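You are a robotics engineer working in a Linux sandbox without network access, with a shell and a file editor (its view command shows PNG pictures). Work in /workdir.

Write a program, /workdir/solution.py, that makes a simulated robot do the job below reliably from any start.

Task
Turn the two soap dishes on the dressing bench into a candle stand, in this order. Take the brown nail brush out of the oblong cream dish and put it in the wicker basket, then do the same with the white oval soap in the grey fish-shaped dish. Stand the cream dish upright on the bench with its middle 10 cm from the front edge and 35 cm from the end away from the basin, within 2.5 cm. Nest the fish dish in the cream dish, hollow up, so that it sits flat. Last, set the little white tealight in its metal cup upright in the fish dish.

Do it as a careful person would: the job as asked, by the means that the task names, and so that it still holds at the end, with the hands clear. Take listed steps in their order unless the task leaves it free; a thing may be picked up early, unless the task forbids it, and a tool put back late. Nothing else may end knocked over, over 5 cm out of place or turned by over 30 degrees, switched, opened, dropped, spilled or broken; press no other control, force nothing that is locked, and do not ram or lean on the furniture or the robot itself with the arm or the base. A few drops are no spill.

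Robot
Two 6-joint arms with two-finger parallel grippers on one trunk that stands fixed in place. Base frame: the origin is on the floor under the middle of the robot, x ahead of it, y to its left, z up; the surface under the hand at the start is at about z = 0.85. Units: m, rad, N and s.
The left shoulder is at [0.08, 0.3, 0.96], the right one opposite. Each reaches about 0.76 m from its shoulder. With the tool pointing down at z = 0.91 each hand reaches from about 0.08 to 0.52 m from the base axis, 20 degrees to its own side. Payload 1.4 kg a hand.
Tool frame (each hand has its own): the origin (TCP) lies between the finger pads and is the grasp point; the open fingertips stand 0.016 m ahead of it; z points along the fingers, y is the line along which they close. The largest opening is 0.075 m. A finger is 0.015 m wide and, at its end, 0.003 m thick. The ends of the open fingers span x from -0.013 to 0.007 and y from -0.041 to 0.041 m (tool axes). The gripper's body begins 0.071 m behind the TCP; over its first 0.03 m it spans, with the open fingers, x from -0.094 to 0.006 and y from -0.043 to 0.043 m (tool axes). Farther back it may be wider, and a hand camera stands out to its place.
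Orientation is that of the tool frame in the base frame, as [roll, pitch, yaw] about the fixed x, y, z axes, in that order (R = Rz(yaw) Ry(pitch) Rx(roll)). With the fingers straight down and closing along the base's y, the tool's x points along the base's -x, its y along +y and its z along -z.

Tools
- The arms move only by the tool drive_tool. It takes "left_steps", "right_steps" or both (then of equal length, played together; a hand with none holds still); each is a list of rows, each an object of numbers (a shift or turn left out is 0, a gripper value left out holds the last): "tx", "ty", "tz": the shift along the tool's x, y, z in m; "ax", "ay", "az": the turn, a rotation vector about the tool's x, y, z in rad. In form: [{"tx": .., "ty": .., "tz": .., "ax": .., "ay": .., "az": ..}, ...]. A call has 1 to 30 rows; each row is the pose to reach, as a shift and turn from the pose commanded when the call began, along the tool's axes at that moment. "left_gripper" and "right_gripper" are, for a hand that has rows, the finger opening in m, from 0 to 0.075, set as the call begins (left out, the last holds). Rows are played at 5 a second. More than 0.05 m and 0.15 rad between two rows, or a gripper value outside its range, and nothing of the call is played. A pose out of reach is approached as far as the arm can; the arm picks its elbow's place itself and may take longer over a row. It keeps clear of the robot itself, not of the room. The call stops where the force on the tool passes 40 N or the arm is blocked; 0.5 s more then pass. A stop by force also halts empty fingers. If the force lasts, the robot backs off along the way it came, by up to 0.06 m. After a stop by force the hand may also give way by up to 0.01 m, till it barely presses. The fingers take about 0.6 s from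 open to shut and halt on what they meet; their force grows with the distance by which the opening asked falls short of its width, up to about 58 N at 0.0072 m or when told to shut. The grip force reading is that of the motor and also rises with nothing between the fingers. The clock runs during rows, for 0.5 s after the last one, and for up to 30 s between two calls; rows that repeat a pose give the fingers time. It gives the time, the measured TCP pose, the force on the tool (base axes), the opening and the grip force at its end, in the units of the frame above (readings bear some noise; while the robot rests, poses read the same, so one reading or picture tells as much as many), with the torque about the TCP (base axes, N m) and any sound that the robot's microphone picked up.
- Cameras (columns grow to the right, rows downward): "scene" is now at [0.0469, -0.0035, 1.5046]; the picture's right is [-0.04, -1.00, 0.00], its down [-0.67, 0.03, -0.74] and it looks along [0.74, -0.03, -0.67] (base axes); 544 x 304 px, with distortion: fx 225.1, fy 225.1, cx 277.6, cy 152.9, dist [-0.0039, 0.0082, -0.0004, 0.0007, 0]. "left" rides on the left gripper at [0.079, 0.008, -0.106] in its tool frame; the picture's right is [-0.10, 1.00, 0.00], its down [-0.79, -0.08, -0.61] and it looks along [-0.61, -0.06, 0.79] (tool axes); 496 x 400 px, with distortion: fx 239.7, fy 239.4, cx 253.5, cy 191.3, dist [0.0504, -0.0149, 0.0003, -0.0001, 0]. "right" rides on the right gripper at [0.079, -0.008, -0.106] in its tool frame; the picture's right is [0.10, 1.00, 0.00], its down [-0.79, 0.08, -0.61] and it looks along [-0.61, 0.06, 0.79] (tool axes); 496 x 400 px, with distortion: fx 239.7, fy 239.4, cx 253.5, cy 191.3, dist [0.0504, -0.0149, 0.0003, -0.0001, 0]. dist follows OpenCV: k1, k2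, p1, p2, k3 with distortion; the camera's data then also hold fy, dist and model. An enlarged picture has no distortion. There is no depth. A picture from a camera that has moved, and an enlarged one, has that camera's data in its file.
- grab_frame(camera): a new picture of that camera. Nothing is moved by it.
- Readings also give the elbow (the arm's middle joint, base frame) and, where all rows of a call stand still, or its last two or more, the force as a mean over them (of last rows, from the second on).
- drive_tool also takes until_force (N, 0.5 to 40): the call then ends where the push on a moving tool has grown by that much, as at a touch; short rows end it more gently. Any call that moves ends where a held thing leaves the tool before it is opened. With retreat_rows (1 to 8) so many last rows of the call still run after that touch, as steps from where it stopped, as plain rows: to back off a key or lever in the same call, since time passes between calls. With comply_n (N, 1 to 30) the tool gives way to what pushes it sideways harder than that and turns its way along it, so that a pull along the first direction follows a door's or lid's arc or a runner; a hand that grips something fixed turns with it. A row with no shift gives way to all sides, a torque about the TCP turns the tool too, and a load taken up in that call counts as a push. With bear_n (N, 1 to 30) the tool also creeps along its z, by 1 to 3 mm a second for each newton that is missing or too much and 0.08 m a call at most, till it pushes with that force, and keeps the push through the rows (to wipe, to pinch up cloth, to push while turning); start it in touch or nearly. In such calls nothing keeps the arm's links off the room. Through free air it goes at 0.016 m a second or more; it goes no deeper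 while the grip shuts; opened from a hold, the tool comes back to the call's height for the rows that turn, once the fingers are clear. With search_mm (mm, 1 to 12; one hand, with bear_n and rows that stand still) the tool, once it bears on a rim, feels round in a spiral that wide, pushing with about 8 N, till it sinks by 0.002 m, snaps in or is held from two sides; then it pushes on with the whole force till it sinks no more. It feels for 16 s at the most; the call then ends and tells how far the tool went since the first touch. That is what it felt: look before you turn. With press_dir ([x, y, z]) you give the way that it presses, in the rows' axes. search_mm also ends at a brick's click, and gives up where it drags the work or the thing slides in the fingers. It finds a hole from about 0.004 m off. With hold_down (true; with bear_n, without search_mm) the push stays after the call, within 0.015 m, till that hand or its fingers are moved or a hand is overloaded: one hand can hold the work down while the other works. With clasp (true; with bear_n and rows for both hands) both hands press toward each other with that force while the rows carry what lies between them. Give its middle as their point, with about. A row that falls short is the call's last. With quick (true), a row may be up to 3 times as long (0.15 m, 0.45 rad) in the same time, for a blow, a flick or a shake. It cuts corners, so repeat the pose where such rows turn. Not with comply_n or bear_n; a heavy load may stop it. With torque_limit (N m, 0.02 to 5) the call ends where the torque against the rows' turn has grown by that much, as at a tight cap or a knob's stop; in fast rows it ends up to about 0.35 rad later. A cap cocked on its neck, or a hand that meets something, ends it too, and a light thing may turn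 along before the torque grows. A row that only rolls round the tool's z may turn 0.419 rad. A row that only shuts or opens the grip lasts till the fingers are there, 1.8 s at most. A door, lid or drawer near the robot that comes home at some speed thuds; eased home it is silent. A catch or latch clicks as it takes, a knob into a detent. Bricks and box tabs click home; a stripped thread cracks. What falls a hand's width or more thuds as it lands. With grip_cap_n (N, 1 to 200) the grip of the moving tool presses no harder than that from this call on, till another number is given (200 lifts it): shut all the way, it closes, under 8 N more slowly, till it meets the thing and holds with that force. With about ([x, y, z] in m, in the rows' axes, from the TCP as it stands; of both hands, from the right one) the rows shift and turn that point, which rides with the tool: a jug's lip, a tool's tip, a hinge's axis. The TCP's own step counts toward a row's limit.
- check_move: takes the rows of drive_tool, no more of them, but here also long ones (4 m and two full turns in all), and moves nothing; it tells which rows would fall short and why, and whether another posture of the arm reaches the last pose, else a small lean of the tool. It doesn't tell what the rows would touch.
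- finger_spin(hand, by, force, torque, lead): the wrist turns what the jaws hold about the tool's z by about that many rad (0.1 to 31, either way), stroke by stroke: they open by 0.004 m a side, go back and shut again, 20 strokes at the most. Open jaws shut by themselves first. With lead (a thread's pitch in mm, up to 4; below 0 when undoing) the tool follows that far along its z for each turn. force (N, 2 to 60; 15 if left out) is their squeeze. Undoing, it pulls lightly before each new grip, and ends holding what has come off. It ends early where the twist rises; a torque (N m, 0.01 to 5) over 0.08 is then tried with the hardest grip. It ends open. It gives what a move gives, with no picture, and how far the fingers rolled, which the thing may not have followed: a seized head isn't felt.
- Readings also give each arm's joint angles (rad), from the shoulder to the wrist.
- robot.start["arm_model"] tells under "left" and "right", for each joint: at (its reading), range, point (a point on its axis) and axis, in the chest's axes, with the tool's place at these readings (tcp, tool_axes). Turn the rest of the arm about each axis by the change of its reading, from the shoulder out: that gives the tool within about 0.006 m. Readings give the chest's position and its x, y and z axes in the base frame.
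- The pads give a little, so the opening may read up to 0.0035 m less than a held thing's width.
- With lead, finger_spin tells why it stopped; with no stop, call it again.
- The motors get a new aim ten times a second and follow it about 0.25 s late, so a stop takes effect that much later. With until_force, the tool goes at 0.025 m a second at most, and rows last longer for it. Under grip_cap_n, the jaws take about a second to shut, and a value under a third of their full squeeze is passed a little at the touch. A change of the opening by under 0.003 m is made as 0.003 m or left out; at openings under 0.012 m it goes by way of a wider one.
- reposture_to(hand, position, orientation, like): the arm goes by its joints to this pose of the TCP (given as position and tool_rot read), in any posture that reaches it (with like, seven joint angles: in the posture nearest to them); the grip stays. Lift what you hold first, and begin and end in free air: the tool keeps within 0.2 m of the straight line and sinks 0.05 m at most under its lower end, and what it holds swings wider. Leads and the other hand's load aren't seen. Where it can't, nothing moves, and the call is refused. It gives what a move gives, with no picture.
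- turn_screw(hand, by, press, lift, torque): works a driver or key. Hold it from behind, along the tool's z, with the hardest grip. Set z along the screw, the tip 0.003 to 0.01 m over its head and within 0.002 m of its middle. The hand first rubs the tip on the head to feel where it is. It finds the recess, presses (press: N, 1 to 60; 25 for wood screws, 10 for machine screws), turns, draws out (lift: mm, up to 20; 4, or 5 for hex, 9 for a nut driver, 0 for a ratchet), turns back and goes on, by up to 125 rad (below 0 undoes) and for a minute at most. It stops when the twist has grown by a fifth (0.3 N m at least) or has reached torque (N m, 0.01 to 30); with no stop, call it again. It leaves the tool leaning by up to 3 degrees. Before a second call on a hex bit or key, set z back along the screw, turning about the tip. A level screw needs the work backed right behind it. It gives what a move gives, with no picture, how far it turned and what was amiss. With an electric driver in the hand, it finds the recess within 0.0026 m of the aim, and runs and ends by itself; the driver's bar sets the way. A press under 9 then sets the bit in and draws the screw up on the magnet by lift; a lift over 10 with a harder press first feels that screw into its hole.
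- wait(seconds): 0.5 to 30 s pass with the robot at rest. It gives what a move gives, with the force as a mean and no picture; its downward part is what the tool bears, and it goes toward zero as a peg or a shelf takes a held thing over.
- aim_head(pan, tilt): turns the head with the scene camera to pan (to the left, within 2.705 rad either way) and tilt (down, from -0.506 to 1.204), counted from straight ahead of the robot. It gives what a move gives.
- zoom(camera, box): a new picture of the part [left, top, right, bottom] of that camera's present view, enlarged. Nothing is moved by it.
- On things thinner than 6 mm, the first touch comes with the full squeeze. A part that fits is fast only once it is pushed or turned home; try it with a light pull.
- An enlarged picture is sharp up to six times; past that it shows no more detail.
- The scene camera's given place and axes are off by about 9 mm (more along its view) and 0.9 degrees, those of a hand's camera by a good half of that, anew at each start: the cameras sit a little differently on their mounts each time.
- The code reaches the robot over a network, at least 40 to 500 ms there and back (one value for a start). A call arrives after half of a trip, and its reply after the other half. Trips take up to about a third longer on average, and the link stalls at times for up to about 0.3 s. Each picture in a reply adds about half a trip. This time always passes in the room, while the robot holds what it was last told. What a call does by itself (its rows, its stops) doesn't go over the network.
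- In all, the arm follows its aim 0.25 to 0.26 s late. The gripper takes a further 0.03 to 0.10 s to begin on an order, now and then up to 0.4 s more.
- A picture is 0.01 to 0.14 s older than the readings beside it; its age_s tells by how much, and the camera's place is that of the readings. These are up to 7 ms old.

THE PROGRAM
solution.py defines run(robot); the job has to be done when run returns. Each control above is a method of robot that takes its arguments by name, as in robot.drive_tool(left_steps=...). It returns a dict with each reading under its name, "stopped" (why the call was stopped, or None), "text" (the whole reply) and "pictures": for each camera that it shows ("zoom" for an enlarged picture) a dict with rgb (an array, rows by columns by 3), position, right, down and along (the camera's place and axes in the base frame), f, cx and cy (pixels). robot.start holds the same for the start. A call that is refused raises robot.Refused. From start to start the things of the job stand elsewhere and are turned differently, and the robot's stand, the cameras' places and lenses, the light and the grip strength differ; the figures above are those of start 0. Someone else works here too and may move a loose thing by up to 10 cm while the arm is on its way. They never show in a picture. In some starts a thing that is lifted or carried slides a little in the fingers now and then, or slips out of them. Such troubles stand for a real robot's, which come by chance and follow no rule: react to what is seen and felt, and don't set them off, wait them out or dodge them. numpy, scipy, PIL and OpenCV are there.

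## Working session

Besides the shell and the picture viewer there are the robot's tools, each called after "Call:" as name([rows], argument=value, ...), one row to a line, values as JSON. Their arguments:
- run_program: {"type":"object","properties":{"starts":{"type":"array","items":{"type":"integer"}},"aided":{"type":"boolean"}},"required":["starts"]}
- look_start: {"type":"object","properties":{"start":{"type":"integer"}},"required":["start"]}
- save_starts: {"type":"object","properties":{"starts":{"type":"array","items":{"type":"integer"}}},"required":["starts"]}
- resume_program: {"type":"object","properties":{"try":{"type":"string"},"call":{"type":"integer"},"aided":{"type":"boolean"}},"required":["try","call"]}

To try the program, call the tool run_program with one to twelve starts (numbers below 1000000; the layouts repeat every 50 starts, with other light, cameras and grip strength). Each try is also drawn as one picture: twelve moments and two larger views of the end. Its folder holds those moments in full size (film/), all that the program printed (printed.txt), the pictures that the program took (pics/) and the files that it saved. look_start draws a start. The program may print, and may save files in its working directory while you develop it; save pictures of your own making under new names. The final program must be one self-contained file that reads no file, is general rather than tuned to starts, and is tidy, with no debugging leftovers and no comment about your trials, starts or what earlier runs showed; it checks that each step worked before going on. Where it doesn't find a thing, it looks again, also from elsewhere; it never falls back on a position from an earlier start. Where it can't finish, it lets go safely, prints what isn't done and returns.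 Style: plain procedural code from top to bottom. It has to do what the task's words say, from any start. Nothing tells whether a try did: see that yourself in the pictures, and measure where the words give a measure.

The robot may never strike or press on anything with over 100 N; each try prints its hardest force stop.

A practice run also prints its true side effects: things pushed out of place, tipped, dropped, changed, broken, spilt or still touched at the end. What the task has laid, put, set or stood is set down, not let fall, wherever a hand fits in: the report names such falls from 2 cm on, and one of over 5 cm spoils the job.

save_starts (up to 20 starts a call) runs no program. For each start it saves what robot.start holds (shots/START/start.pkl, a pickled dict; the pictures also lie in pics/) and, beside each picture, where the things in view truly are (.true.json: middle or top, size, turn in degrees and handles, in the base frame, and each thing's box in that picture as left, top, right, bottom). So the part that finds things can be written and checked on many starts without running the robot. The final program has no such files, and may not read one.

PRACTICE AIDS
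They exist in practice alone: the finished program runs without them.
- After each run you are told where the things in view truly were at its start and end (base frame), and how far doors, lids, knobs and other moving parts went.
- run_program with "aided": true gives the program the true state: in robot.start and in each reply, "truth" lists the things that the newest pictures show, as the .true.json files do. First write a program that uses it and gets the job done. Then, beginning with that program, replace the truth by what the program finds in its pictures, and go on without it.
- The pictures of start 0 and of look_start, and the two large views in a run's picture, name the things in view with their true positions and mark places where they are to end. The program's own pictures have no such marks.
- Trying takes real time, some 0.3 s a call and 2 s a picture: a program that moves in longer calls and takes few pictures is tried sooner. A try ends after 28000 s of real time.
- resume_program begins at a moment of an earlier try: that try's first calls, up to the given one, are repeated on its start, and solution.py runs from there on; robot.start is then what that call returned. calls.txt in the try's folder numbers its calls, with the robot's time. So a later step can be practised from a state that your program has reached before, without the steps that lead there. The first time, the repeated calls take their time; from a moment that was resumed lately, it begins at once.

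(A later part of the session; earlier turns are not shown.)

```bash
cd /workdir; cat p2.py p3.py
```

```text
# ---------------------------------------------------------------- the arms

SHOULDER = np.array([0.06, 0.3, 0.96])
UPPER_ARM, FOREARM, ELBOW_BEND = 0.264, np.hypot(0.06, 0.245), np.arctan2(0.06, 0.245)
JOINT_POINTS = np.array([[0, 0, 0], [0.02, 0, 0], [0.02, 0, 0.264], [-0.04, 0, 0.509], [-0.04, 0, 0.5829], [-0.04, 0, 0.5829]])
JOINT_LOW = np.array([-2.5, -1.5, 0.5, -1.52, 0.08, -2.03])
JOINT_HIGH = np.array([2.5, 2.0, 3.0, 1.52, 3.06, 2.03])
HEAD = np.array([0.04, 0.0, 1.49])
FULL_OPENING = 0.075


def tool_pose(position, heading, tilt, roll=0.0):
    """A tool that points down, leaned by tilt toward heading, and rolled about its fingers. Takes arrays too."""
    angles = np.stack(np.broadcast_arrays(heading, np.pi - tilt, roll), -1)
    pose = np.tile(np.eye(4), angles.shape[:-1] + (1, 1))
    pose[..., :3, :3] = Rotation.from_euler('ZYZ', angles).as_matrix()
    pose[..., :3, 3] = position
    return pose


def forward(side, joints):
    axes = np.array([[0, 0, -side], [0, 1, 0], [0, 1, 0], [0, 1, 0], [-side, 0, 0], [0, 0, -side]])
    pose = frame(SHOULDER * [1, side, 1])
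    for point, rotation in zip(JOINT_POINTS, turn(axes * (joints - [0, 0, 0, 0, np.pi / 2, 0])[:, None])):
        pose = pose @ frame(point - rotation @ point, rotation)
    return pose @ frame((0.004, 0, 0.7493))


def backward(side, pose):
    """Joint angles for one pose or a stack of them, and by how much each lies within the arm's stretch."""
    axes = pose[..., :3, :3]
    wrist = pose[..., :3, 3] - 0.044 * axes[..., 0] - 0.1664 * axes[..., 2] - SHOULDER * [1, side, 1]
    heading = np.arctan2(wrist[..., 1], wrist[..., 0])
    cos, sin = np.cos(heading)[..., None], np.sin(heading)[..., None]
    ahead, aside = cos * axes[..., 0, :] + sin * axes[..., 1, :], cos * axes[..., 1, :] - sin * axes[..., 0, :]
    pitch = np.arctan2(ahead[..., 2], axes[..., 2, 2]) % (2 * np.pi)
    out = np.hypot(wrist[..., 0], wrist[..., 1]) - 0.02 - 0.0739 * np.sin(pitch)
    up = wrist[..., 2] - 0.0739 * np.cos(pitch)
    span = np.hypot(out, up)
    bend = np.arccos(np.clip((span ** 2 - UPPER_ARM ** 2 - FOREARM ** 2) / (2 * UPPER_ARM * FOREARM), -1, 1))
    shoulder = np.arctan2(out, up) - np.arctan2(FOREARM * np.sin(bend), UPPER_ARM + FOREARM * np.cos(bend))
    joints = np.stack([-side * heading, shoulder, bend + ELBOW_BEND, pitch - shoulder - bend - ELBOW_BEND,
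                       np.pi / 2 + side * np.arcsin(np.clip(aside[..., 2], -1, 1)),
                       -side * np.arctan2(aside[..., 0], aside[..., 1])], -1)
    return joints, UPPER_ARM + FOREARM - span


def new_arm(name, reading):
    """An arm's state. Its error holds what the hand camera has shown to be wrong with the readings: six joint
    offsets, a shift and turn of the arm against the head camera's picture of the room, and a shift of the tool."""
    arm = dict(name=name, side=1 if name == 'left' else -1, error=np.zeros(15), held=None,
               spread=np.diag(np.repeat([0.03, 0.03, 0.012, 0.016, 0.005], 3) ** 2))
    take_reading(arm, reading)
    arm['command'] = arm['read']
    arm['mount'] = arm['given mount'] = inv(arm['read']) @ make_view(reading['pictures'][name])['pose']
    return arm


def take_reading(arm, reading):
    name = arm['name']
    arm['read'] = frame(reading[name + '_position'], Rotation.from_euler('xyz', reading[name + '_tool_rot']).as_matrix())
    arm['opening'] = reading[name + '_grip_width']


def room_shift(error):
    return nudge(frame(HEAD), error[6:12]) @ frame(-HEAD)


def true_pose(arm, joints, error=None):
    error = arm['error'] if error is None else error
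    return room_shift(error) @ forward(arm['side'], joints + error[:6]) @ frame(error[12:])


def joints_now(arm):
    return backward(arm['side'], arm['read'])[0]


def where(arm):
    return true_pose(arm, joints_now(arm))


def joints_for(arm, pose):
    """The joint readings that put the tool truly at these poses, and the reach to spare (below 0: out of reach)."""
    joints, spare = backward(arm['side'], inv(room_shift(arm['error'])) @ pose @ frame(-arm['error'][12:]))
    joints = joints - arm['error'][:6]
    room = np.minimum(joints - JOINT_LOW, JOINT_HIGH - joints)
    room[..., 2] = np.where(spare > 0.001, room[..., 2] * 0.7, spare * 10 - 0.1)
    return joints, room.min(-1) * 0.1


def drive(robot, arm, commands, **options):
    """Play commanded poses, one a row. Gives False where the robot stopped short."""
    for first in range(0, len(commands), 30):
        rows = []
        for pose in commands[first:first + 30]:
            relative = inv(arm['command']) @ pose
            numbers = np.r_[relative[:3, 3], Rotation.from_matrix(relative[:3, :3]).as_rotvec()]
            rows.append(dict(zip(('tx', 'ty', 'tz', 'ax', 'ay', 'az'), map(float, numbers))))
        try:
            reply = robot.drive_tool(**{arm['name'] + '_steps': rows}, **options)
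        except robot.Refused:
            return False
        take_reading(arm, reply)
        arm['command'] = pose
        if reply['stopped'] or 'out of reach' in reply['text']:
            arm['command'] = arm['read']
            return False
    return True


def blend(a, b, share):
    return nudge(a, share * step_between(a, b))


def follow(robot, arm, path, speed=0.15, lag=np.zeros(6), **options):
    """Move smoothly through a list of joint readings, easing in and out. lag is added to the last command."""
    poses = [forward(arm['side'], joints) for joints in [joints_now(arm)] + list(path)]
    first_lag = step_between(poses[0], arm['command'])
    steps = np.array([step_between(a, b) for a, b in zip(poses, poses[1:])])
    rows = np.maximum(np.linalg.norm(steps[:, :3], axis=1) / (0.2 * speed), np.linalg.norm(steps[:, 3:], axis=1) / 0.11)
    rows = np.r_[0, np.cumsum(rows + 1e-6)]
    count = int(1.2 * rows[-1]) + 2
    commands = []
    for share in np.arange(1, count + 1) / count:
        share -= 0.2 * np.sin(2 * np.pi * share) / (2 * np.pi)
        at = np.interp(share * rows[-1], rows, np.arange(len(rows)))
        i = min(int(at), len(poses) - 2)
        commands.append(nudge(blend(poses[i], poses[i + 1], at - i), (1 - share) * first_lag + share * lag))
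    return drive(robot, arm, commands + commands[-1:] * 2, **options)


def straight(arm, start, end):
    """Joint readings along the straight line between two true poses, and the least reach to spare."""
    count = 2 + int(np.abs(step_between(start, end) / np.repeat([0.015, 0.1], 3)).max())
    joints, spare = joints_for(arm, np.array([blend(start, end, (i + 1) / count) for i in range(count)]))
    return np.clip(joints, JOINT_LOW - 0.01, JOINT_HIGH + 0.01), spare.min()


def glide(robot, arm, pose, speed=0.08, keep_lag=False, **options):
    """A straight move. With keep_lag the command stays as far ahead of the tool as it is now."""
    lag = step_between(arm['read'], arm['command']) if keep_lag else np.zeros(6)
    return follow(robot, arm, straight(arm, where(arm), pose)[0], speed, lag, **options)


def settle(robot, arm, pose, tolerance=0.0012, tries=3):
    """Make up for the joints' friction: add what the tool misses a pose by to the command."""
    wanted = forward(arm['side'], np.clip(joints_for(arm, pose)[0], JOINT_LOW - 0.01, JOINT_HIGH + 0.01))
    for _ in range(tries):
        miss = step_between(arm['read'], wanted)
        if np.linalg.norm(miss[:3]) < tolerance and np.linalg.norm(miss[3:]) < 0.025:
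            break
        lag = np.clip(step_between(wanted, arm['command']) + miss * np.repeat([1, 0.6], 3),
                      -np.repeat([0.011, 0.04], 3), np.repeat([0.011, 0.04], 3))
        if not drive(robot, arm, [blend(arm['command'], nudge(wanted, lag), share) for share in (0.6, 1, 1, 1)]):
            return False
    return True


def set_fingers(robot, arm, opening, squeeze=200, rows=3):
    return drive(robot, arm, [arm['command']] * rows, grip_cap_n=squeeze, **{arm['name'] + '_gripper': float(opening)})

# ---------------------------------------------------------------- keeping clear

# Things as obstacles: offset along x, half length, half width and corner radius of the top, its height,
# half the wall's thickness, and the slope of the wall's inner side (None for a solid thing).
SOLIDS = dict(basket=[(0, 0.143, 0.100, 0.028, 0.096, 0.005, 0.17)],
              cream=[(0, 0.061, 0.0435, 0.024, 0.0225, 0.0015, 0.4)],
              fish=[(0, 0.064, 0.043, 0.043, 0.0275, 0.0015, 0.6), (-0.077, 0.013, 0.024, 0.005, 0.026, 0, None)],
              brush=[(0, 0.048, 0.021, 0.004, 0.027, 0, None)],
              soap=[(0, 0.032, 0.023, 0.023, 0.033, 0, None)],
              tealight=[(0, 0.019, 0.019, 0.019, 0.017, 0, None)],
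              warmer=[(0, 0.3, 0.3, 0.01, 0.4, 0, None)])
MIDDLE_HEIGHT = dict(brush=0.0135, soap=0.0165, cream=0.012, fish=0.015, tealight=0.008)


def dotted(paths, spacing=0.012):
    dots = []
    for path in map(np.array, paths):
        for a, b in zip(path, path[1:]):
            dots += list(np.linspace(a, b, 2 + int(np.linalg.norm(b - a) / spacing)))
    return np.unique(np.round(dots, 4), axis=0)


def hand_points(opening):
    """Points along the edges of the fingers, the gripper's body, its camera and the wrist, in the tool frame."""
    depth, thickness = (0.016, 0, -0.026, -0.05, -0.066), np.array([0.003, 0.007, 0.017, 0.027, 0.027])
    paths = [np.c_[edge, side * (opening / 2 + thickness), depth] for side in (-1, 1)
             for edge in ((0.005, 0.006, 0.007, 0.007, 0.007), (-0.006, -0.02, -0.036, -0.088, -0.094))]
    paths += [[(0.007, -0.045, z), (0.007, 0.045, z), (-0.094, 0.045, z), (-0.094, -0.045, z), (0.007, -0.045, z)]
              for z in (-0.072,)]
    paths += [[(0.03 * np.cos(a) - 0.044, 0.03 * np.sin(a), z) for z in (-0.1, -0.17)] for a in (-1, 0, 1, np.pi)]
    paths += [[(-0.01, 0, -0.106), (0.07, 0, -0.104)]]
    paths += [[(x, -0.018, z), (x, 0.018, z)] for x, z in ((0.07, -0.106), (0.09, -0.099), (0.1, -0.122))]
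    return dotted(paths)


def moving_points(arm):
    points = hand_points(arm['opening'])
    return np.r_[points, apply(arm['held'][1], body_points(arm['held'][0]))] if arm['held'] else points


def gaps(world, points, without=()):
    """For each obstacle, how near it the nearest point of each cloud comes (below 0: inside). Floors don't count."""
    places = dict(world, warmer=world['bench'] @ frame((0.29, 0.37, 0)))
    found = []
    for kind in SOLIDS:
        if kind not in places or kind in without:
            continue
        x, y, z = np.moveaxis(apply(inv(places[kind]).astype(np.float32), np.float32(points)), -1, 0)
        for offset, length, width, radius, height, wall, slope in SOLIDS[kind]:
            u, v, up = np.abs(x - offset) - length + radius, np.abs(y) - width + radius, z - height
            out = np.sqrt(np.maximum(u, 0) ** 2 + np.maximum(v, 0) ** 2) + np.minimum(np.maximum(u, v), 0) - radius
            if slope is None:
                inside = np.maximum(up, out)
            else:
                inside = np.where(out * np.sin(slope) + up * np.cos(slope) < 0,
                                  up * np.sin(slope) - out * np.cos(slope), np.sqrt(out ** 2 + up ** 2))
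            found.append(np.where(out < 0, inside, np.sqrt(out ** 2 + np.maximum(up, 0) ** 2)).min(-1) - wall)
    return np.array(found)


def dread(gap, scale):
    """A cost that is 1 at a gap of zero, fades as the gap grows and climbs steeply below zero."""
    return np.exp(-np.maximum(gap, 0) / scale) + 3 * np.maximum(-gap, 0) / scale


def pose_cost(arm, world, poses, points, without=(), scale=0.007):
    """How unwelcome tool poses are: near the arm's limits, or with the given points near an obstacle."""
    cost = 0.6 * dread(joints_for(arm, poses)[1], 0.005)
    near = cost < 2
    clouds = apply(poses[near], points)
    cost[near] += dread(gaps(world, clouds, without), scale).sum(0) + dread(clouds[..., 2].min(-1) - BENCH_Z, scale / 3)
    return np.where(near, cost, cost + 50)

# ---------------------------------------------------------------- ways through the air

def raised(arm, pose, rise):
    """Joint readings for a pose lifted by rise, and leaned outward no more than the arm's reach needs."""
    outward = unit(pose[:2, 3] - SHOULDER[:2] * [1, arm['side']])
    poses = np.tile(nudge(pose, [0, 0, rise, 0, 0, 0]), (70, 1, 1))
    poses[:, :3, :3] = turn(np.arange(70)[:, None] * 0.01 * [outward[1], -outward[0], 0]) @ pose[:3, :3]
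    joints, spare = joints_for(arm, poses)
    return np.clip(joints[np.minimum(spare, 0.001).argmax()], JOINT_LOW, JOINT_HIGH)


def room_along(arm, world, path, points):
    clouds = apply(np.array([true_pose(arm, joints) for joints in path]), points)
    return min(gaps(world, clouds).min(), clouds[..., 2].min() - BENCH_Z)


def route(arm, world, start, end):
    """Joint readings for the lowest way that goes straight up, across with room to spare, and straight down."""
    points, ways = moving_points(arm), []
    for level in min(start[2, 3], end[2, 3]) + np.arange(0, 0.2, 0.012):
        rises = [max(level - pose[2, 3], 0) for pose in (start, end)]
        across = np.linspace(raised(arm, start, rises[0]), raised(arm, end, rises[1]), 24)
        ways.append((room_along(arm, world, across, points), rises, across))
        if ways[-1][0] > 0.022:
            break
    _, rises, across = max(ways, key=lambda way: way[0] - 0.03 * max(way[1]))
    up, down = ([raised(arm, pose, height) for height in np.arange(0, rise, 0.012)] for pose, rise in zip((start, end), rises))
    return up[1:] + list(across), down[::-1]


def travel(robot, arm, world, pose):
    across, down = route(arm, world, where(arm), pose)
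    return follow(robot, arm, across) and (not down or follow(robot, arm, down, 0.1))

# ---------------------------------------------------------------- choosing grasps and places

# For each thing: the fingers' opening on the way in, its width between them, and how hard to squeeze it.
GRIPS = dict(brush=(0.062, 0.0356, 30), soap=(0.058, 0.046, 22), cream=(0.026, 0.003, 40), fish=(0.026, 0.003, 40),
             tealight=(0.066, 0.038, 10))
# Where a dish's long side is pinched: the middle of its rim (y, z), and the slope of its wall.
RIMS = dict(cream=(0.0434, 0.024, 0.31), fish=(0.043, 0.029, 0.35))


def grasps_of(kind, choices):
    """Tool poses in the thing's frame. A choice holds the heading, the tilt and a shift along the thing
    (for a dish, its sign tells which side is pinched)."""
    heading, tilt, shift = choices[:, :3].T
    if SYMMETRY[kind]:
        heading = np.where(np.cos(heading) > 0, 0, np.pi)
    if kind in RIMS:
        y, z, slope = RIMS[kind]
        side = np.sign(shift)[:, None]
        poses = tool_pose(side * [0, y, 0] + [0, 0, z], heading, tilt)
        poses[:, :3, :3] = turn(side * [-slope, 0, 0]) @ poses[:, :3, :3]
        return poses @ frame((0.002, 0, -0.004))
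    height, reach = dict(brush=(0.02, 0.012), soap=(0.0165, 0), tealight=(0.0105, 0))[kind]
    return tool_pose(np.outer(shift, [reach, 0, 0]) + [0, 0, height], heading, tilt) @ frame((0.002, 0, -0.008))


def place_ranges(goal):
    if goal[0] == 'basket':
        return [(-0.12, 0.12), (-0.08, 0.08), (0.002, 0.03), (-1.3, 1.3), (0, 1.25), (-2.0, 2.0)]
    return [(-np.pi, np.pi)]


def places_of(arm, world, kind, goal, in_hand, choices):
    """Tool poses that put a held thing at its goal, and what each costs. In the basket a choice holds the spot,
    the gap under the thing and the tool's angles; elsewhere the thing's turn about the vertical."""
    hand, support, seat = hand_points(GRIPS[kind][1] + 0.014), goal[0], world[goal[0]] @ goal[1]
    if support == 'basket':
        poses = tool_pose(np.zeros(3), *choices[:, 3:].T)
        things = poses @ in_hand
        middles = apply(things, [[0, 0, MIDDLE_HEIGHT[kind]]])[:, 0]
        lowest = np.minimum(apply(things, body_points(kind))[..., 2].min(1), apply(poses, hand)[..., 2].min(1) - 0.003)
        poses[:, :3, 3] = apply(seat, choices[:, :3]) - np.c_[middles[:, :2], lowest]
        fall = choices[:, 2] + middles[:, 2] - lowest - MIDDLE_HEIGHT[kind]
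        cost = 0.35 * (fall / 0.015) ** 2 + 10 * np.maximum(np.abs(choices[:, :2]) - [0.1, 0.06], 0).sum(1)
    else:
        angle, cost = choices[:, 0], np.zeros(len(choices))
        if kind in RIMS:
            angle = np.round(angle / np.pi) * np.pi + 0.25 * np.sin(2 * angle) * (support == 'bench')
            cost = 3 * np.sin(angle) ** 2
        things = np.tile(seat, (len(choices), 1, 1))
        things[:, :3, :3] = things[:, :3, :3] @ turn(np.outer(angle, [0, 0, 1]))
        poses = things @ inv(in_hand)
    passed = (kind,) if support in ('basket', 'bench') else (kind, 'cream', 'fish')
    cost += dread(gaps(world, apply(poses @ in_hand, body_points(kind)), passed), 0.007).sum(0)
    return poses, cost + pose_cost(arm, world, poses, hand, [kind]) + 0.2 * (1 + poses[:, 2, 2])


def choose_grasp(arm, world, kind, goal):
    """The grasp, in the thing's frame, that suits both picking it up and putting it at its goal; and its cost."""
    hand = hand_points(GRIPS[kind][0])

    def cost(choices):
        grasps = grasps_of(kind, choices)
        total = pose_cost(arm, world, world[kind] @ grasps, hand, [kind]) + 0.3 * choices[:, 1] ** 2
        total += 0.05 * choices[:, 2] ** 2 * (kind == 'brush')
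        fair = total < 20
        total[fair] += places_of(arm, world, kind, goal, inv(grasps[fair]), choices[fair, 3:])[1]
        return np.where(fair, total, total + 200)
    choice, least = cheapest(cost, scatter([(-np.pi, np.pi), (-0.5, 1.1), (-1, 1)] + place_ranges(goal), 12000), 60)
    return grasps_of(kind, choice[None])[0], least


def choose_place(arm, world, goal):
    kind, in_hand = arm['held']
    choice, least = cheapest(lambda choices: places_of(arm, world, kind, goal, in_hand, choices)[1],
                             scatter(place_ranges(goal), 8000 if goal[0] == 'basket' else 400), 50)
    return places_of(arm, world, kind, goal, in_hand, choice[None])[0][0], least


def viewpoint(arm, world, kind, near):
    """A tool pose close to another, from which the hand's camera has a good look at a thing."""
    near_joints = joints_for(arm, near)[0]
    targets = apply(world[kind], body_points(kind))
    points, view = moving_points(arm), arm['view']
    free = cv2.blur(np.pad(view['free'][12:-12, 12:-12], 12), (15, 15))

    def cost(choices):
        poses = np.tile(near, (len(choices), 1, 1))
        poses[:, :3, 3] += choices[:, :3]
        poses[:, :3, :3] = turn(choices[:, 3:]) @ near[:3, :3]
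        cameras = poses @ arm['mount']
        sight = cameras[:, :3, 3] - targets.mean(0)
        total = 3 * (1 - sample(free, project(view, targets, cameras)).mean(1)) + 2 * (1 - unit(sight)[:, 2])
        total += 0.5 * np.sum((joints_for(arm, poses)[0] - near_joints) ** 2, 1) + 5 * np.linalg.norm(choices[:, :3], axis=1)
        return total + 2 * pose_cost(arm, world, poses, np.r_[points, points[points[:, 2] > -0.01] + [0, 0, 0.015]], (), 0.012)
    choice, _ = cheapest(cost, scatter([(-0.1, 0.1), (-0.1, 0.1), (0.035, 0.12), (-0.6, 0.6), (-0.6, 0.6), (-0.5, 0.5)], 2000), 20)
    return nudge(near, choice)
```

```bash
cd /workdir; cat p4.py
```

```text
# ---------------------------------------------------------------- finding the things

FOUND = dict(basket=0.45, cream=0.58, fish=0.55, brush=0.6, soap=0.62, tealight=0.7)
WHOLE_BENCH = (0.3, -0.48), (0.85, 0.48)


def apart(a, b):
    return np.linalg.norm(a[:2, 3] - b[:2, 3])


def lies_in(world, kind, holder):
    return kind in world and holder in world and \
        (np.abs(apply(inv(world[holder]), [world[kind][:3, 3]])[0, :2]) < FLOORS[holder][1:]).all()


def in_sight(world):
    """The known things but for those in the basket, whose walls hide them."""
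    return [kind for kind in world if kind in ('basket', 'bench') or not lies_in(world, kind, 'basket')]


def stand_on_support(eye, world, kind):
    """Slide a thing along the line of sight till it stands on the bench or on the floor of what holds it."""
    pose, foot = world[kind], BENCH_Z
    for holder in LAYERS[:min(LAYERS.index(kind), 3)]:
        if lies_in(world, kind, holder) and kind != 'cream':
            foot = world[holder][2, 3] + (NESTED_HEIGHT if kind == 'fish' else FLOORS[holder][0])
    foot += 0.0015 * (kind == 'brush')
    sight = pose[:3, 3] + [0, 0, EDGE_HEIGHT[kind]] - eye
    x, y, _ = eye + sight * (foot + EDGE_HEIGHT[kind] - eye[2]) / sight[2]
    world[kind] = standing(x, y, foot, yaw_of(pose))


def fit_world(view, world, loose, spread, camera):
    """Fit the things in sight, and the camera, to a picture. The loose ones may be a centimetre off."""
    kinds = in_sight(world)
    things = [(kind, world[kind], np.array([0.003, 0, 0, 0, 0, 0.01]) if kind == 'bench'
               else sliding(kind, 0.01 if kind in loose else 0.002)) for kind in kinds]
    poses, matches, remaining = fit(view, things, spread, [camera] + [world[kind] for kind in kinds], (4,) + FINE)
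    return poses[0], remaining, dict(zip(kinds, poses[1:])), dict(zip(kinds, matches))


def find_again(view, world, kind, region):
    """Search a picture for a thing and enter it in the world. What lay in the basket has moved with it."""
    match, pose = search(view, kind, BENCH_Z + 0.005 * (kind != 'basket'), *region)
    if match < FOUND[kind]:
        return False
    contents = {other: inv(world[kind]) @ world[other] for other in world if other not in in_sight(world) and kind == 'basket'}
    world[kind] = pose
    stand_on_support(view['pose'][:3, 3], world, kind)
    world.update({other: world[kind] @ inside for other, inside in contents.items()})
    return True

# ---------------------------------------------------------------- the hand cameras

def hand_view(robot, arm):
    """A picture of the hand's camera, placed where the camera is believed to be. What the hand holds
    is measured and then blanked out."""
    view = make_view(robot.grab_frame(camera=arm['name'])['pictures'][arm['name']])
    arm['read'] = view['pose'] @ inv(arm['given mount'])
    view['pose'] = arm['mount']
    if arm['held']:
        kind, in_hand = arm['held']
        pose, match = locate(view, kind, in_hand, [0.004, 0.0015, 0.004, 0.1 if kind in RIMS else 0.03, 0.1, 0.05], np.zeros(3))
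        if match > 0.5:
            arm['held'] = kind, pose
        view = blanked(view, [arm['held']])
    arm['view'] = dict(view, pose=where(arm) @ arm['mount'])
    return arm['view']


def calibrate_mount(robot, arm):
    """Find where the camera sits on the hand from the outline of the open fingers."""
    view = hand_view(robot, arm)
    view = dict(view, pose=arm['mount'], free=np.ones_like(view['free']))
    poses, [(match, _)], _ = fit(view, [('fingers', np.eye(4), np.zeros(6))], np.diag(np.repeat([0.005, 0.007], 3) ** 2),
                                 widths=(10, 6, 3, 1.5, 1))
    if match > 0.6:
        arm['mount'] = poses[0]
    return match > 0.6


def camera_doubt(arm):
    """How the camera's pose follows the arm's error, and that error's covariance after one more move."""
    joints = joints_now(arm)
    camera = true_pose(arm, joints) @ arm['mount']
    slopes = np.array([step_between(camera, true_pose(arm, joints, arm['error'] + 1e-5 * e) @ arm['mount'])
                       for e in np.eye(15)]).T / 1e-5
    return slopes, arm['spread'] + np.diag(np.repeat([0.002, 0.006, 0.002, 0.0, 0.0005], 3) ** 2)


def learn_from(arm, camera, remaining):
    """Correct the arm's error so that its camera is where a picture shows it to be."""
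    slopes, spread = camera_doubt(arm)
    gain = spread @ slopes.T @ inv(slopes @ spread @ slopes.T)
    for _ in range(2):
        arm['error'] = arm['error'] + gain @ step_between(where(arm) @ arm['mount'], camera)
    arm['spread'] = spread - gain @ slopes @ spread + gain @ remaining @ gain.T


def look(robot, arm, world):
    """Take a picture with the hand's camera, and correct from it both the arm and the places of the things.
    A thing that is not where it was is sought around there. Gives how well each thing matches."""
    view = hand_view(robot, arm)
    slopes, spread = camera_doubt(arm)
    spread = slopes @ spread @ slopes.T
    camera = likeliest_camera(view, [(kind, world[kind], None) for kind in in_sight(world)], 2 * spread)
    camera, remaining, poses, matches = fit_world(view, world, [], spread, camera)
    moved = [kind for kind in LAYERS if kind in matches and matches[kind][1] > 0.6 and matches[kind][0] < FOUND[kind] - 0.15
             and find_again(dict(view, pose=camera), world, kind, world[kind][:2, 3] + [[-0.12], [0.12]])]
    if moved:
        camera, remaining, poses, matches = fit_world(view, world, moved, spread, camera)
    learn_from(arm, camera, remaining)
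    world.update({kind: poses[kind] for kind, (match, _) in matches.items() if match > 0.4 and kind != 'bench'})
    return {kind: match for kind, (match, _) in matches.items()}

# ---------------------------------------------------------------- the head camera

def enlarged(robot, head, left, top, width):
    """An enlarged picture of the head's camera; its left, top and width are tangents of the angle of view."""
    lens = head['lens']
    box = np.array([lens['cx'], lens['cy']] * 2) + lens['f'] * np.array([left, top, left + width, top + 0.562 * width])
    box = np.clip(box, 0, lens['rgb'].shape[1::-1] * 2)
    return robot.zoom(camera='scene', box=[int(side) for side in box])['pictures']['zoom']


def head_view(robot, head):
    """The bench as the head's camera sees it, pieced together from enlarged pictures."""
    zoomed, centre = 610.0, np.array([530.0, 300.0])
    canvas = np.zeros((560, 1060, 3), np.uint8)
    for corner in ((-0.88, -0.5), (-0.01, -0.5), (-0.88, -0.03), (-0.01, -0.03)):
        part = enlarged(robot, head, *corner, 0.89)
        scale = zoomed / part['f']
        mapping = np.c_[scale * np.eye(2), centre - scale * np.array([part['cx'], part['cy']])]
        cv2.warpAffine(part['rgb'], mapping, canvas.shape[1::-1], canvas, cv2.INTER_CUBIC, cv2.BORDER_TRANSPARENT)
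    view = make_view(dict(part, rgb=canvas, f=zoomed, cx=centre[0], cy=centre[1]))
    return dict(view, pose=head.setdefault('pose', view['pose']))


def watch_nest(robot, head, world, fish, slack):
    """Measure the fish dish on or over the cream dish, and the cream dish under it, in one sharp picture."""
    x, y, depth = apply(inv(head['pose']) @ fish, [[-0.01, 0, 0.02]])[0]
    view = dict(make_view(enlarged(robot, head, x / depth - 0.25, y / depth - 0.14, 0.5)), pose=head['pose'])
    fish, match = locate(view, 'fish', fish, slack, apply(fish, [[0, 0, 0.029]])[0])
    poses, [(cream_match, _)], _ = fit(blanked(view, [('fish', fish)]), [('cream', world['cream'], sliding('cream', 0.003))])
    if cream_match > 0.45:
        world['cream'] = poses[1]
    return fish, match


def level_head(view, head, world):
    """Correct the head camera's height and lean from the sizes and shapes of the things on the bench."""
    kinds = [kind for kind in LAYERS if kind in world]
    poses, _, _ = fit(view, [(kind, world[kind], sliding(kind, 0.02)) for kind in kinds],
                      np.diag([1e-4, 1e-4, 0.008, 0.01, 0.01, 1e-4]) ** 2, widths=(3, 2, 1.5, 0.9, 0.9))
    head['pose'] = poses[0]
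    world.update(zip(kinds, poses[1:]))


def survey(robot, head, world):
    """Bring the world up to date with the head's camera. A thing that doesn't show is struck out."""
    view = head_view(robot, head)
    matches = fit_world(view, world, LAYERS, None, view['pose'])[3] if world else {}
    lost = [kind for kind in LAYERS if kind not in world or kind in matches and matches[kind][0] < FOUND[kind] - 0.1]
    for kind in lost:
        if not find_again(view, world, kind, WHOLE_BENCH) and kind != 'basket':
            world.pop(kind, None)
    if 'cream' not in world and 'fish' in world:
        trial = dict(world, cream=standing(*world['fish'][:2, 3], BENCH_Z, yaw_of(world['fish'])))
        stand_on_support(view['pose'][:3, 3], trial, 'fish')
        if fit_world(view, trial, LAYERS, None, view['pose'])[3]['cream'][0] > 0.5:
            world.update(trial)
    if world:
        poses = fit_world(view, world, LAYERS, None, view['pose'])[2]
        world.update({kind: poses[kind] for kind in LAYERS if kind in poses})
    if lies_in(world, 'fish', 'cream'):
        level = standing(*world['fish'][:2, 3], BENCH_Z + NESTED_HEIGHT - 0.001, yaw_of(world['fish']))
        world['fish'] = watch_nest(robot, head, world, level, [0.004, 0.004, 0.001, 0.03, 0.1, 0.05])[0]
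    return view


def first_survey(robot):
    """Find the things and the bench's corner, with the head turned another way for as long as one is missing."""
    tries = []
    for pan, tilt in ((0.0, 0.95), (0.12, 0.88), (-0.15, 1.0), (0.0, 0.85)):
        robot.aim_head(pan=pan, tilt=tilt)
        head, world = dict(lens=robot.start['pictures']['scene']), {}
        for _ in range(2):
            view = survey(robot, head, world)
            if len(world) >= 3:
                level_head(view, head, world)
            if len(world) == len(LAYERS):
                break
        if world:
            corner = find_bench_corner(dict(view, pose=head['pose']), max(pose[1, 3] for pose in world.values()) + 0.04)
            world.update({} if corner is None else dict(bench=corner))
        if len(world) > len(LAYERS):
            break
    return head, world

# ---------------------------------------------------------------- handling

PARKED = np.array([-0.9, -0.115, 1.84, 1.419, np.pi / 2, 0])
TOO_COSTLY = 15


def lifted(pose, rise):
    return nudge(pose, [0, 0, rise, 0, 0, 0])


def drawn_out(pose, distance):
    """A tool pose moved upward along the plane of the finger pads."""
    closing = pose[:3, 1]
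    return nudge(pose, np.r_[distance * unit([0, 0, 1] - closing[2] * closing), 0, 0, 0])


def rise(robot, arm, height):
    start = where(arm)
    return follow(robot, arm, [raised(arm, start, part) for part in np.linspace(0, height, 2 + int(height / 0.012))[1:]], 0.07)


def hover(robot, arm, world, pose):
    pose = true_pose(arm, raised(arm, pose, 0))
    return travel(robot, arm, world, pose) and settle(robot, arm, pose, 0.002, 2)


def come_down(robot, arm, pose, tolerance=0.0012, tries=3):
    return glide(robot, arm, pose, 0.04, keep_lag=True) and settle(robot, arm, pose, tolerance, tries)


def is_holding(arm):
    width = GRIPS[arm['held'][0]][1]
    return max(width - 0.008, 0.0005) < arm['opening'] < width + 0.008


def aim_at(robot, arm, world, kind, goal):
    """Bring the open hand over a thing, looking at it on the way and from there. Gives the grasp, or None."""
    for _ in range(3):
        grasp, cost = choose_grasp(arm, world, kind, goal)
        if cost > TOO_COSTLY or not travel(robot, arm, world, viewpoint(arm, world, kind, world[kind] @ grasp)):
            return None
        if look(robot, arm, world).get(kind, 0) < 0.4:
            return None
        grasp, cost = choose_grasp(arm, world, kind, goal)
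        before = world[kind]
        set_fingers(robot, arm, GRIPS[kind][0])
        if cost > TOO_COSTLY or not hover(robot, arm, world, drawn_out(before @ grasp, 0.025)):
            return None
        if look(robot, arm, world).get(kind, 0) > 0.3 and apart(before, world[kind]) < 0.008:
            return grasp
    return None


def pick_up(robot, arm, world, kind, goal):
    grasp = aim_at(robot, arm, world, kind, goal)
    if grasp is None or not come_down(robot, arm, world[kind] @ grasp):
        return False
    set_fingers(robot, arm, 0, GRIPS[kind][2])
    arm['held'] = kind, inv(grasp)
    if not is_holding(arm):
        return False
    del world[kind]
    return rise(robot, arm, 0.02) and is_holding(arm)


def steer_into_nest(robot, arm, head, world, goal):
    """The fish dish lies level only in the very middle of the cream dish's rim: steer it there by the head's camera."""
    for gap in (0.004, 0.001, 0.001):
        fish, match = watch_nest(robot, head, world, where(arm) @ arm['held'][1], [0.002, 0.002, 0.0005, 0.01, 0.03, 0.02])
        if match > 0.45:
            arm['held'] = 'fish', inv(where(arm)) @ fish
        if not come_down(robot, arm, lifted(choose_place(arm, world, goal)[0], gap), 0.0005, 4):
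            return False
    return True


def put_down(robot, arm, head, world, goal):
    """Carry the held thing over its goal, looking on the way, and set it there."""
    kind, support = arm['held'][0], goal[0]
    look(robot, arm, world)
    for height in dict(basket=(0.11, 0.02), bench=(0.015,), cream=(0.025, 0.008), fish=(0.04, 0.012))[support]:
        pose, cost = choose_place(arm, world, goal)
        if cost > TOO_COSTLY or not hover(robot, arm, world, lifted(pose, height)):
            return False
        look(robot, arm, world)
    if support == 'cream':
        arrived = steer_into_nest(robot, arm, head, world, goal)
    else:
        arrived = come_down(robot, arm, lifted(choose_place(arm, world, goal)[0], 0.002 * (support != 'basket')))
    if not arrived or not is_holding(arm):
        return False
    left = where(arm) @ arm['held'][1]
    world[kind] = standing(*left[:2, 3], (world[support] @ goal[1])[2, 3], yaw_of(left))
    return True


def let_go(robot, arm, world):
    """Open the fingers a little, draw them out and take the arm out of the way."""
    if arm['held']:
        set_fingers(robot, arm, min(arm['opening'] + 0.014, FULL_OPENING))
        arm['held'] = None
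    glide(robot, arm, drawn_out(where(arm), 0.016), 0.04)
    rise(robot, arm, 0.03)
    travel(robot, arm, world, true_pose(arm, PARKED))
    set_fingers(robot, arm, FULL_OPENING)

# ---------------------------------------------------------------- the job

# Each step's thing and its goal: what it is to stand on, and where in that one's frame.
GOALS = dict(brush=('basket', frame((0, 0, FLOORS['basket'][0]))), soap=('basket', frame((0, 0, FLOORS['basket'][0]))),
             cream=('bench', frame((0.10, -0.35, 0))), fish=('cream', frame((0, 0, NESTED_HEIGHT))),
             tealight=('fish', frame((0, 0, FLOORS['fish'][0]))))


def is_done(world, kind, tries):
    support, offset = GOALS[kind]
    if support == 'basket':
        return lies_in(world, kind, 'basket')
    if kind not in world or support not in world or apart(world[kind], world[support] @ offset) > 0.015:
        return False
    return kind != 'fish' or lean_of(world[kind]) < np.radians(3 if tries['fish'] < 3 and not tries['tealight'] else 8)


def run(robot):
    arms = [new_arm(name, robot.start) for name in ('left', 'right')]
    for arm in arms:
        follow(robot, arm, [raised(arm, where(arm), height) for height in (0.04, 0.08, 0.12)] + [PARKED])
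        calibrate_mount(robot, arm)
    head, world = first_survey(robot)
    work(robot, arms, head, world, dict.fromkeys(GOALS, 0))


def work(robot, arms, head, world, tries):
    while True:
        todo = [kind for kind in GOALS if not is_done(world, kind, tries)]
        if not todo or tries[todo[0]] > 3 or todo[0] not in world:
            break
        kind, goal = todo[0], GOALS[todo[0]]
        tries[kind] += 1
        arm = min(arms, key=lambda arm: choose_grasp(arm, world, kind, goal)[1])
        if pick_up(robot, arm, world, kind, goal):
            put_down(robot, arm, head, world, goal)
        let_go(robot, arm, world)
        survey(robot, head, world)
    print('not done:', todo)
```

```bash
cd /workdir; cat dev.py lib.py t19.py; ls runs runs/017_start0 | head -80; ls runs/017_start0/film
```

```text
# ================= development harness =================
import pickle as _pk, time as _tm, json as _js, traceback as _tb
_LOG=open('log.txt','w');_S=dict(n=0,clock=0,truth=None,views=0)
np.set_printoptions(linewidth=250,suppress=True,precision=1)
_T0=_tm.time()
def _say(*a): print('[%d %.0f/%.0f]'%(_S['n'],_S['clock'],_tm.time()-_T0),*a,file=_LOG,flush=True)
_NAMES=dict(cream='soap dish',fish='fish soap dish',brush='worn nail brush',soap='guest soap',tealight='tealight',basket='guest basket')
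def _truth():
    return {k:t for k,n in _NAMES.items() for t in (_S['truth'] or []) if t['name']==n and 'centre' in t}
def _tr(k):
    t=_truth().get(k);return '' if t is None else '%s true %s yaw %s tilt %s foot %s'%(k,t['centre'],t.get('yaw'),t.get('tilt'),t['foot_top_z'][0])
def _pz(T): return '(%.1f %.1f %.1f y%.0f l%.1f)'%(*(T[:3,3]*1000),np.degrees(yaw_of(T)),np.degrees(lean_of(T)))
class _R:
    def __init__(s,r): s.r=r;s.start=r.start;s.Refused=r.Refused
    def __getattr__(s,name):
        def call(**kw):
            rep=getattr(s.r,name)(**kw);_S['n']+=1;_S['clock']=rep.get('clock',_S['clock']);_S['rep']=rep
            if rep.get('truth') is not None and rep.get('pictures'): _S['truth']=rep['truth']
            extra=[l for l in rep['text'].split('\n') if ':' not in l or 'reach' in l or 'ound' in l or 'heard' in l] if name=='drive_tool' else []
            if rep.get('stopped') or extra: _say('!!',name,rep.get('stopped'),extra)
            return rep
        return call
def _wrap(name,after):
    f=globals()[name]
    def g(*a,**k):
        r=f(*a,**k);after(r,*a,**k);return r
    globals()[name]=g
def _keep(tag,view,world,**k):
    _S['views']+=1;_pk.dump(dict(k,rgb=view['rgb'],f=view['f'],centre=view['centre'],pose=view['pose'],world=dict(world),truth=_S['truth'],n=_S['n']),open('v%03d_%s.pkl'%(_S['n'],tag),'wb'))
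def _tall(): return ' | '.join('%s %s y%s t%s'%(k[:3],t['centre'],t.get('yaw'),t.get('tilt')) for k,t in _truth().items())
def _survey(r,robot,head,world,*a):
    _say('survey',' '.join(k[:3]+_pz(T).replace(' l0.0','') for k,T in world.items()));_keep('head',r,world);_S['head']=head;_state(world)
    if _truth(): _say('   ',_tall())
_ARMS=[]
_wrap('new_arm',lambda r,*a:_ARMS.append(r))
def _state(world): _pk.dump(dict(arms=[{k:(v if k!='view' else dict(v,rgb=None,maps=None)) for k,v in a.items()} for a in _ARMS],world=world,head=_S.get('head')),open('s%03d.pkl'%_S['n'],'wb'))
_look0=look
def look(robot,arm,world,*a,**k):
    T0=where(arm);w0=dict(world);h0=arm['held'];r=_look0(robot,arm,world,*a,**k)
    _say('look',arm['name'],'tcp',_pz(where(arm)),'corr',step_between(T0,where(arm))*np.repeat([1000,57.3],3),' '.join('%s %.2f/%.0f'%(k[:3],m,1000*np.linalg.norm(world[k][:3,3]-w0[k][:3,3])) for k,m in r.items() if m>0.05 and k in world and k in w0))
    if arm['held']: _say('    held %.2f'%_S['loc'],step_between(h0[1],arm['held'][1])*np.repeat([1000,57.3],3),_pz(where(arm)@arm['held'][1]),_tr(arm['held'][0]))
    _keep(arm['name'],dict(arm['view'],pose=where(arm)@arm['mount']),world,held=arm['held'],held0=h0,tool=where(arm),before=w0,tool0=T0,mount=arm['mount'],joints=joints_now(arm));_state(world);return r
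def _loc(r,view,*a): _S['loc']=r[1];_S['locview']=view
_wrap('locate',_loc);_wrap('survey',_survey)
def _nest_truth():
    T={(t['name'],'top' in t):t for t in _S['truth'] or []};f,c,ff=T.get(('spa dish',True)),T.get(('soap dish',False)),T.get(('fish soap dish',False))
    return '' if not(f and c and ff) else 'true %s t%s y%s'%((np.array(f['top'])-c['centre'])*1000+[0,0,8],ff['tilt'],(ff['yaw']-c['yaw']+90)%180-90)
def _rel(world,F):
    d=F[:3,3]-world['cream'][:3,3];r=Rotation.from_matrix(F[:3,:3]).as_euler('xyz',degrees=True);r[2]=(r[2]-np.degrees(yaw_of(world['cream']))+90)%180-90
    return '%s %s'%(d*1000,r)
def _watch(r,robot,head,world,fish,slack):
    _say('  watch %.2f'%r[1],'was',_rel(world,fish),'now',_rel(world,r[0]),_nest_truth());_keep('nest',_S['locview'],world,fish=r[0],fish0=fish,slack=slack)
_wrap('watch_nest',_watch)
_wrap('find_again',lambda r,view,world,kind,region:_S.get('head') and _say('  find',kind,r,'%.2f'%_S['srch'],_pz(world[kind]) if r else ''))
def _srch(r,*a,**k): _S['srch']=r[0]
_wrap('search',_srch)
_wrap('calibrate_mount',lambda r,robot,arm:r or _say('mount failed'))
_wrap('choose_grasp',lambda r,arm,world,kind,*a,**k:_say('  grasp',arm['name'],kind,'%.2f'%r[1],'tilt %.0f'%np.degrees(np.arccos(-r[0][2,2]))) if r[1]>5 else 0)
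_wrap('choose_place',lambda r,arm,*a,**k:_say('  place','%.2f'%r[1],_pz(r[0])) if r[1]>5 else 0)
_wrap('come_down',lambda r,robot,arm,pose,*a,**k:_say('down',arm['name'],r,_pz(pose),'miss',step_between(pose,where(arm))*np.repeat([1000,57.3],3),'lag',step_between(arm['read'],arm['command'])[:3]*1000,'F',_S['rep'][arm['name']+'_ft_force']))
_wrap('set_fingers',lambda r,robot,arm,opening,*a,**k:opening==0 and _say('shut',arm['opening'],_S['rep'][arm['name']+'_gripper_force']))
_wrap('pick_up',lambda r,robot,arm,world,kind,*a,**k:_say('PICK',kind,r,arm['opening']))
_wrap('put_down',lambda r,robot,arm,*a,**k:_say('PUT',r,arm['opening']))
_DR=[]
_drive0=drive
def drive(robot,arm,commands,**k):
    q0=joints_now(arm);c0=backward(arm['side'],arm['command'])[0];r=_drive0(robot,arm,commands,**k)
    _DR.append(dict(n=_S['n'],name=arm['name'],q0=q0,c0=c0,cmd=backward(arm['side'],np.array(commands))[0],q=joints_now(arm),qr=_S['rep'][arm['name']+'_joint angles'],ok=r,held=arm['held'] and arm['held'][0],F=_S['rep'][arm['name']+'_ft_force'],k=k));return r
_run0=run
def run(robot):
    t=_tm.time()
    try: _run0(_R(robot))
    except Exception: _say(_tb.format_exc());print('CRASH')
    _pk.dump(_DR,open('drives.pkl','wb'));_say('end','%.0fs real'%(_tm.time()-t))
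import sys,pickle,json,time,glob
exec(open('/workdir/final.py').read())
import types;P=types.SimpleNamespace(**globals())
from dbg import truthposes,draw
from vis import mont
np.set_printoptions(linewidth=220,suppress=True,precision=3)
def LV(run,n):
    d=pickle.load(open(glob.glob(f'/workdir/runs/{run}*/v{n:03d}_*.pkl')[0],'rb'));T=d['pose']
    v=make_view(dict(rgb=d['rgb'],f=d['f'],cx=d['centre'][0],cy=d['centre'][1],right=T[:3,0],down=T[:3,1],along=T[:3,2],position=T[:3,3]))
    return v,d
def crop(v,p,h,s):
    u=project(v,[p])[0];im=cv2.getRectSubPix(v['rgb'],(2*h,2*h),(float(u[0]),float(u[1])))
    return cv2.resize(im,None,fx=s,fy=s,interpolation=cv2.INTER_CUBIC)
from lib import *
np.set_printoptions(precision=2)
D=pickle.load(open(f'runs/{sys.argv[1]}/drives.pkl','rb'))
for d in D:
    if int(sys.argv[2])<=d['n']<=int(sys.argv[3]):
        print(d['n'],len(d['cmd']),'dc',np.degrees(d['cmd'][-1]-d['c0']),'dq',np.degrees(d['q']-d['q0']),'lag',np.degrees(d['cmd'][-1]-d['q']))
runs:
002_start1
005_start0
006_start0
007_start0
008_start0
008_start14
008_start3
009_start3
010_start0
010_start12
010_start14
010_start7
011_start14
012_start14
013_start14
014_start14
015_start14
016_start14
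017_start0
017_start7

runs/017_start0:
calls.txt
drives.pkl
film
film.png
log.txt
pics
printed.txt
s009.pkl
s013.pkl
s018.pkl
s022.pkl
s026.pkl
s031.pkl
s046.pkl
s049.pkl
s055.pkl
s062.pkl
s066.pkl
s070.pkl
s085.pkl
s087.pkl
s092.pkl
s096.pkl
s101.pkl
s115.pkl
s118.pkl
s122.pkl
s128.pkl
s133.pkl
s138.pkl
s168.pkl
s172.pkl
s178.pkl
s185.pkl
s188.pkl
s193.pkl
s221.pkl
s225.pkl
s231.pkl
s238.pkl
s243.pkl
s248.pkl
s277.pkl
s279.pkl
s284.pkl
s291.pkl
s296.pkl
s301.pkl
s313.pkl
solution.py
v009_head.pkl
v013_left.pkl
v018_left.pkl
v022_left.pkl
v026_left.pkl
v031_left.pkl
v046_head.pkl
00_0s.png
01_45s.png
02_75s.png
03_102s.png
04_138s.png
05_181s.png
06_219s.png
07_273s.png
08_342s.png
09_427s.png
10_538s.png
11_646s.png
```

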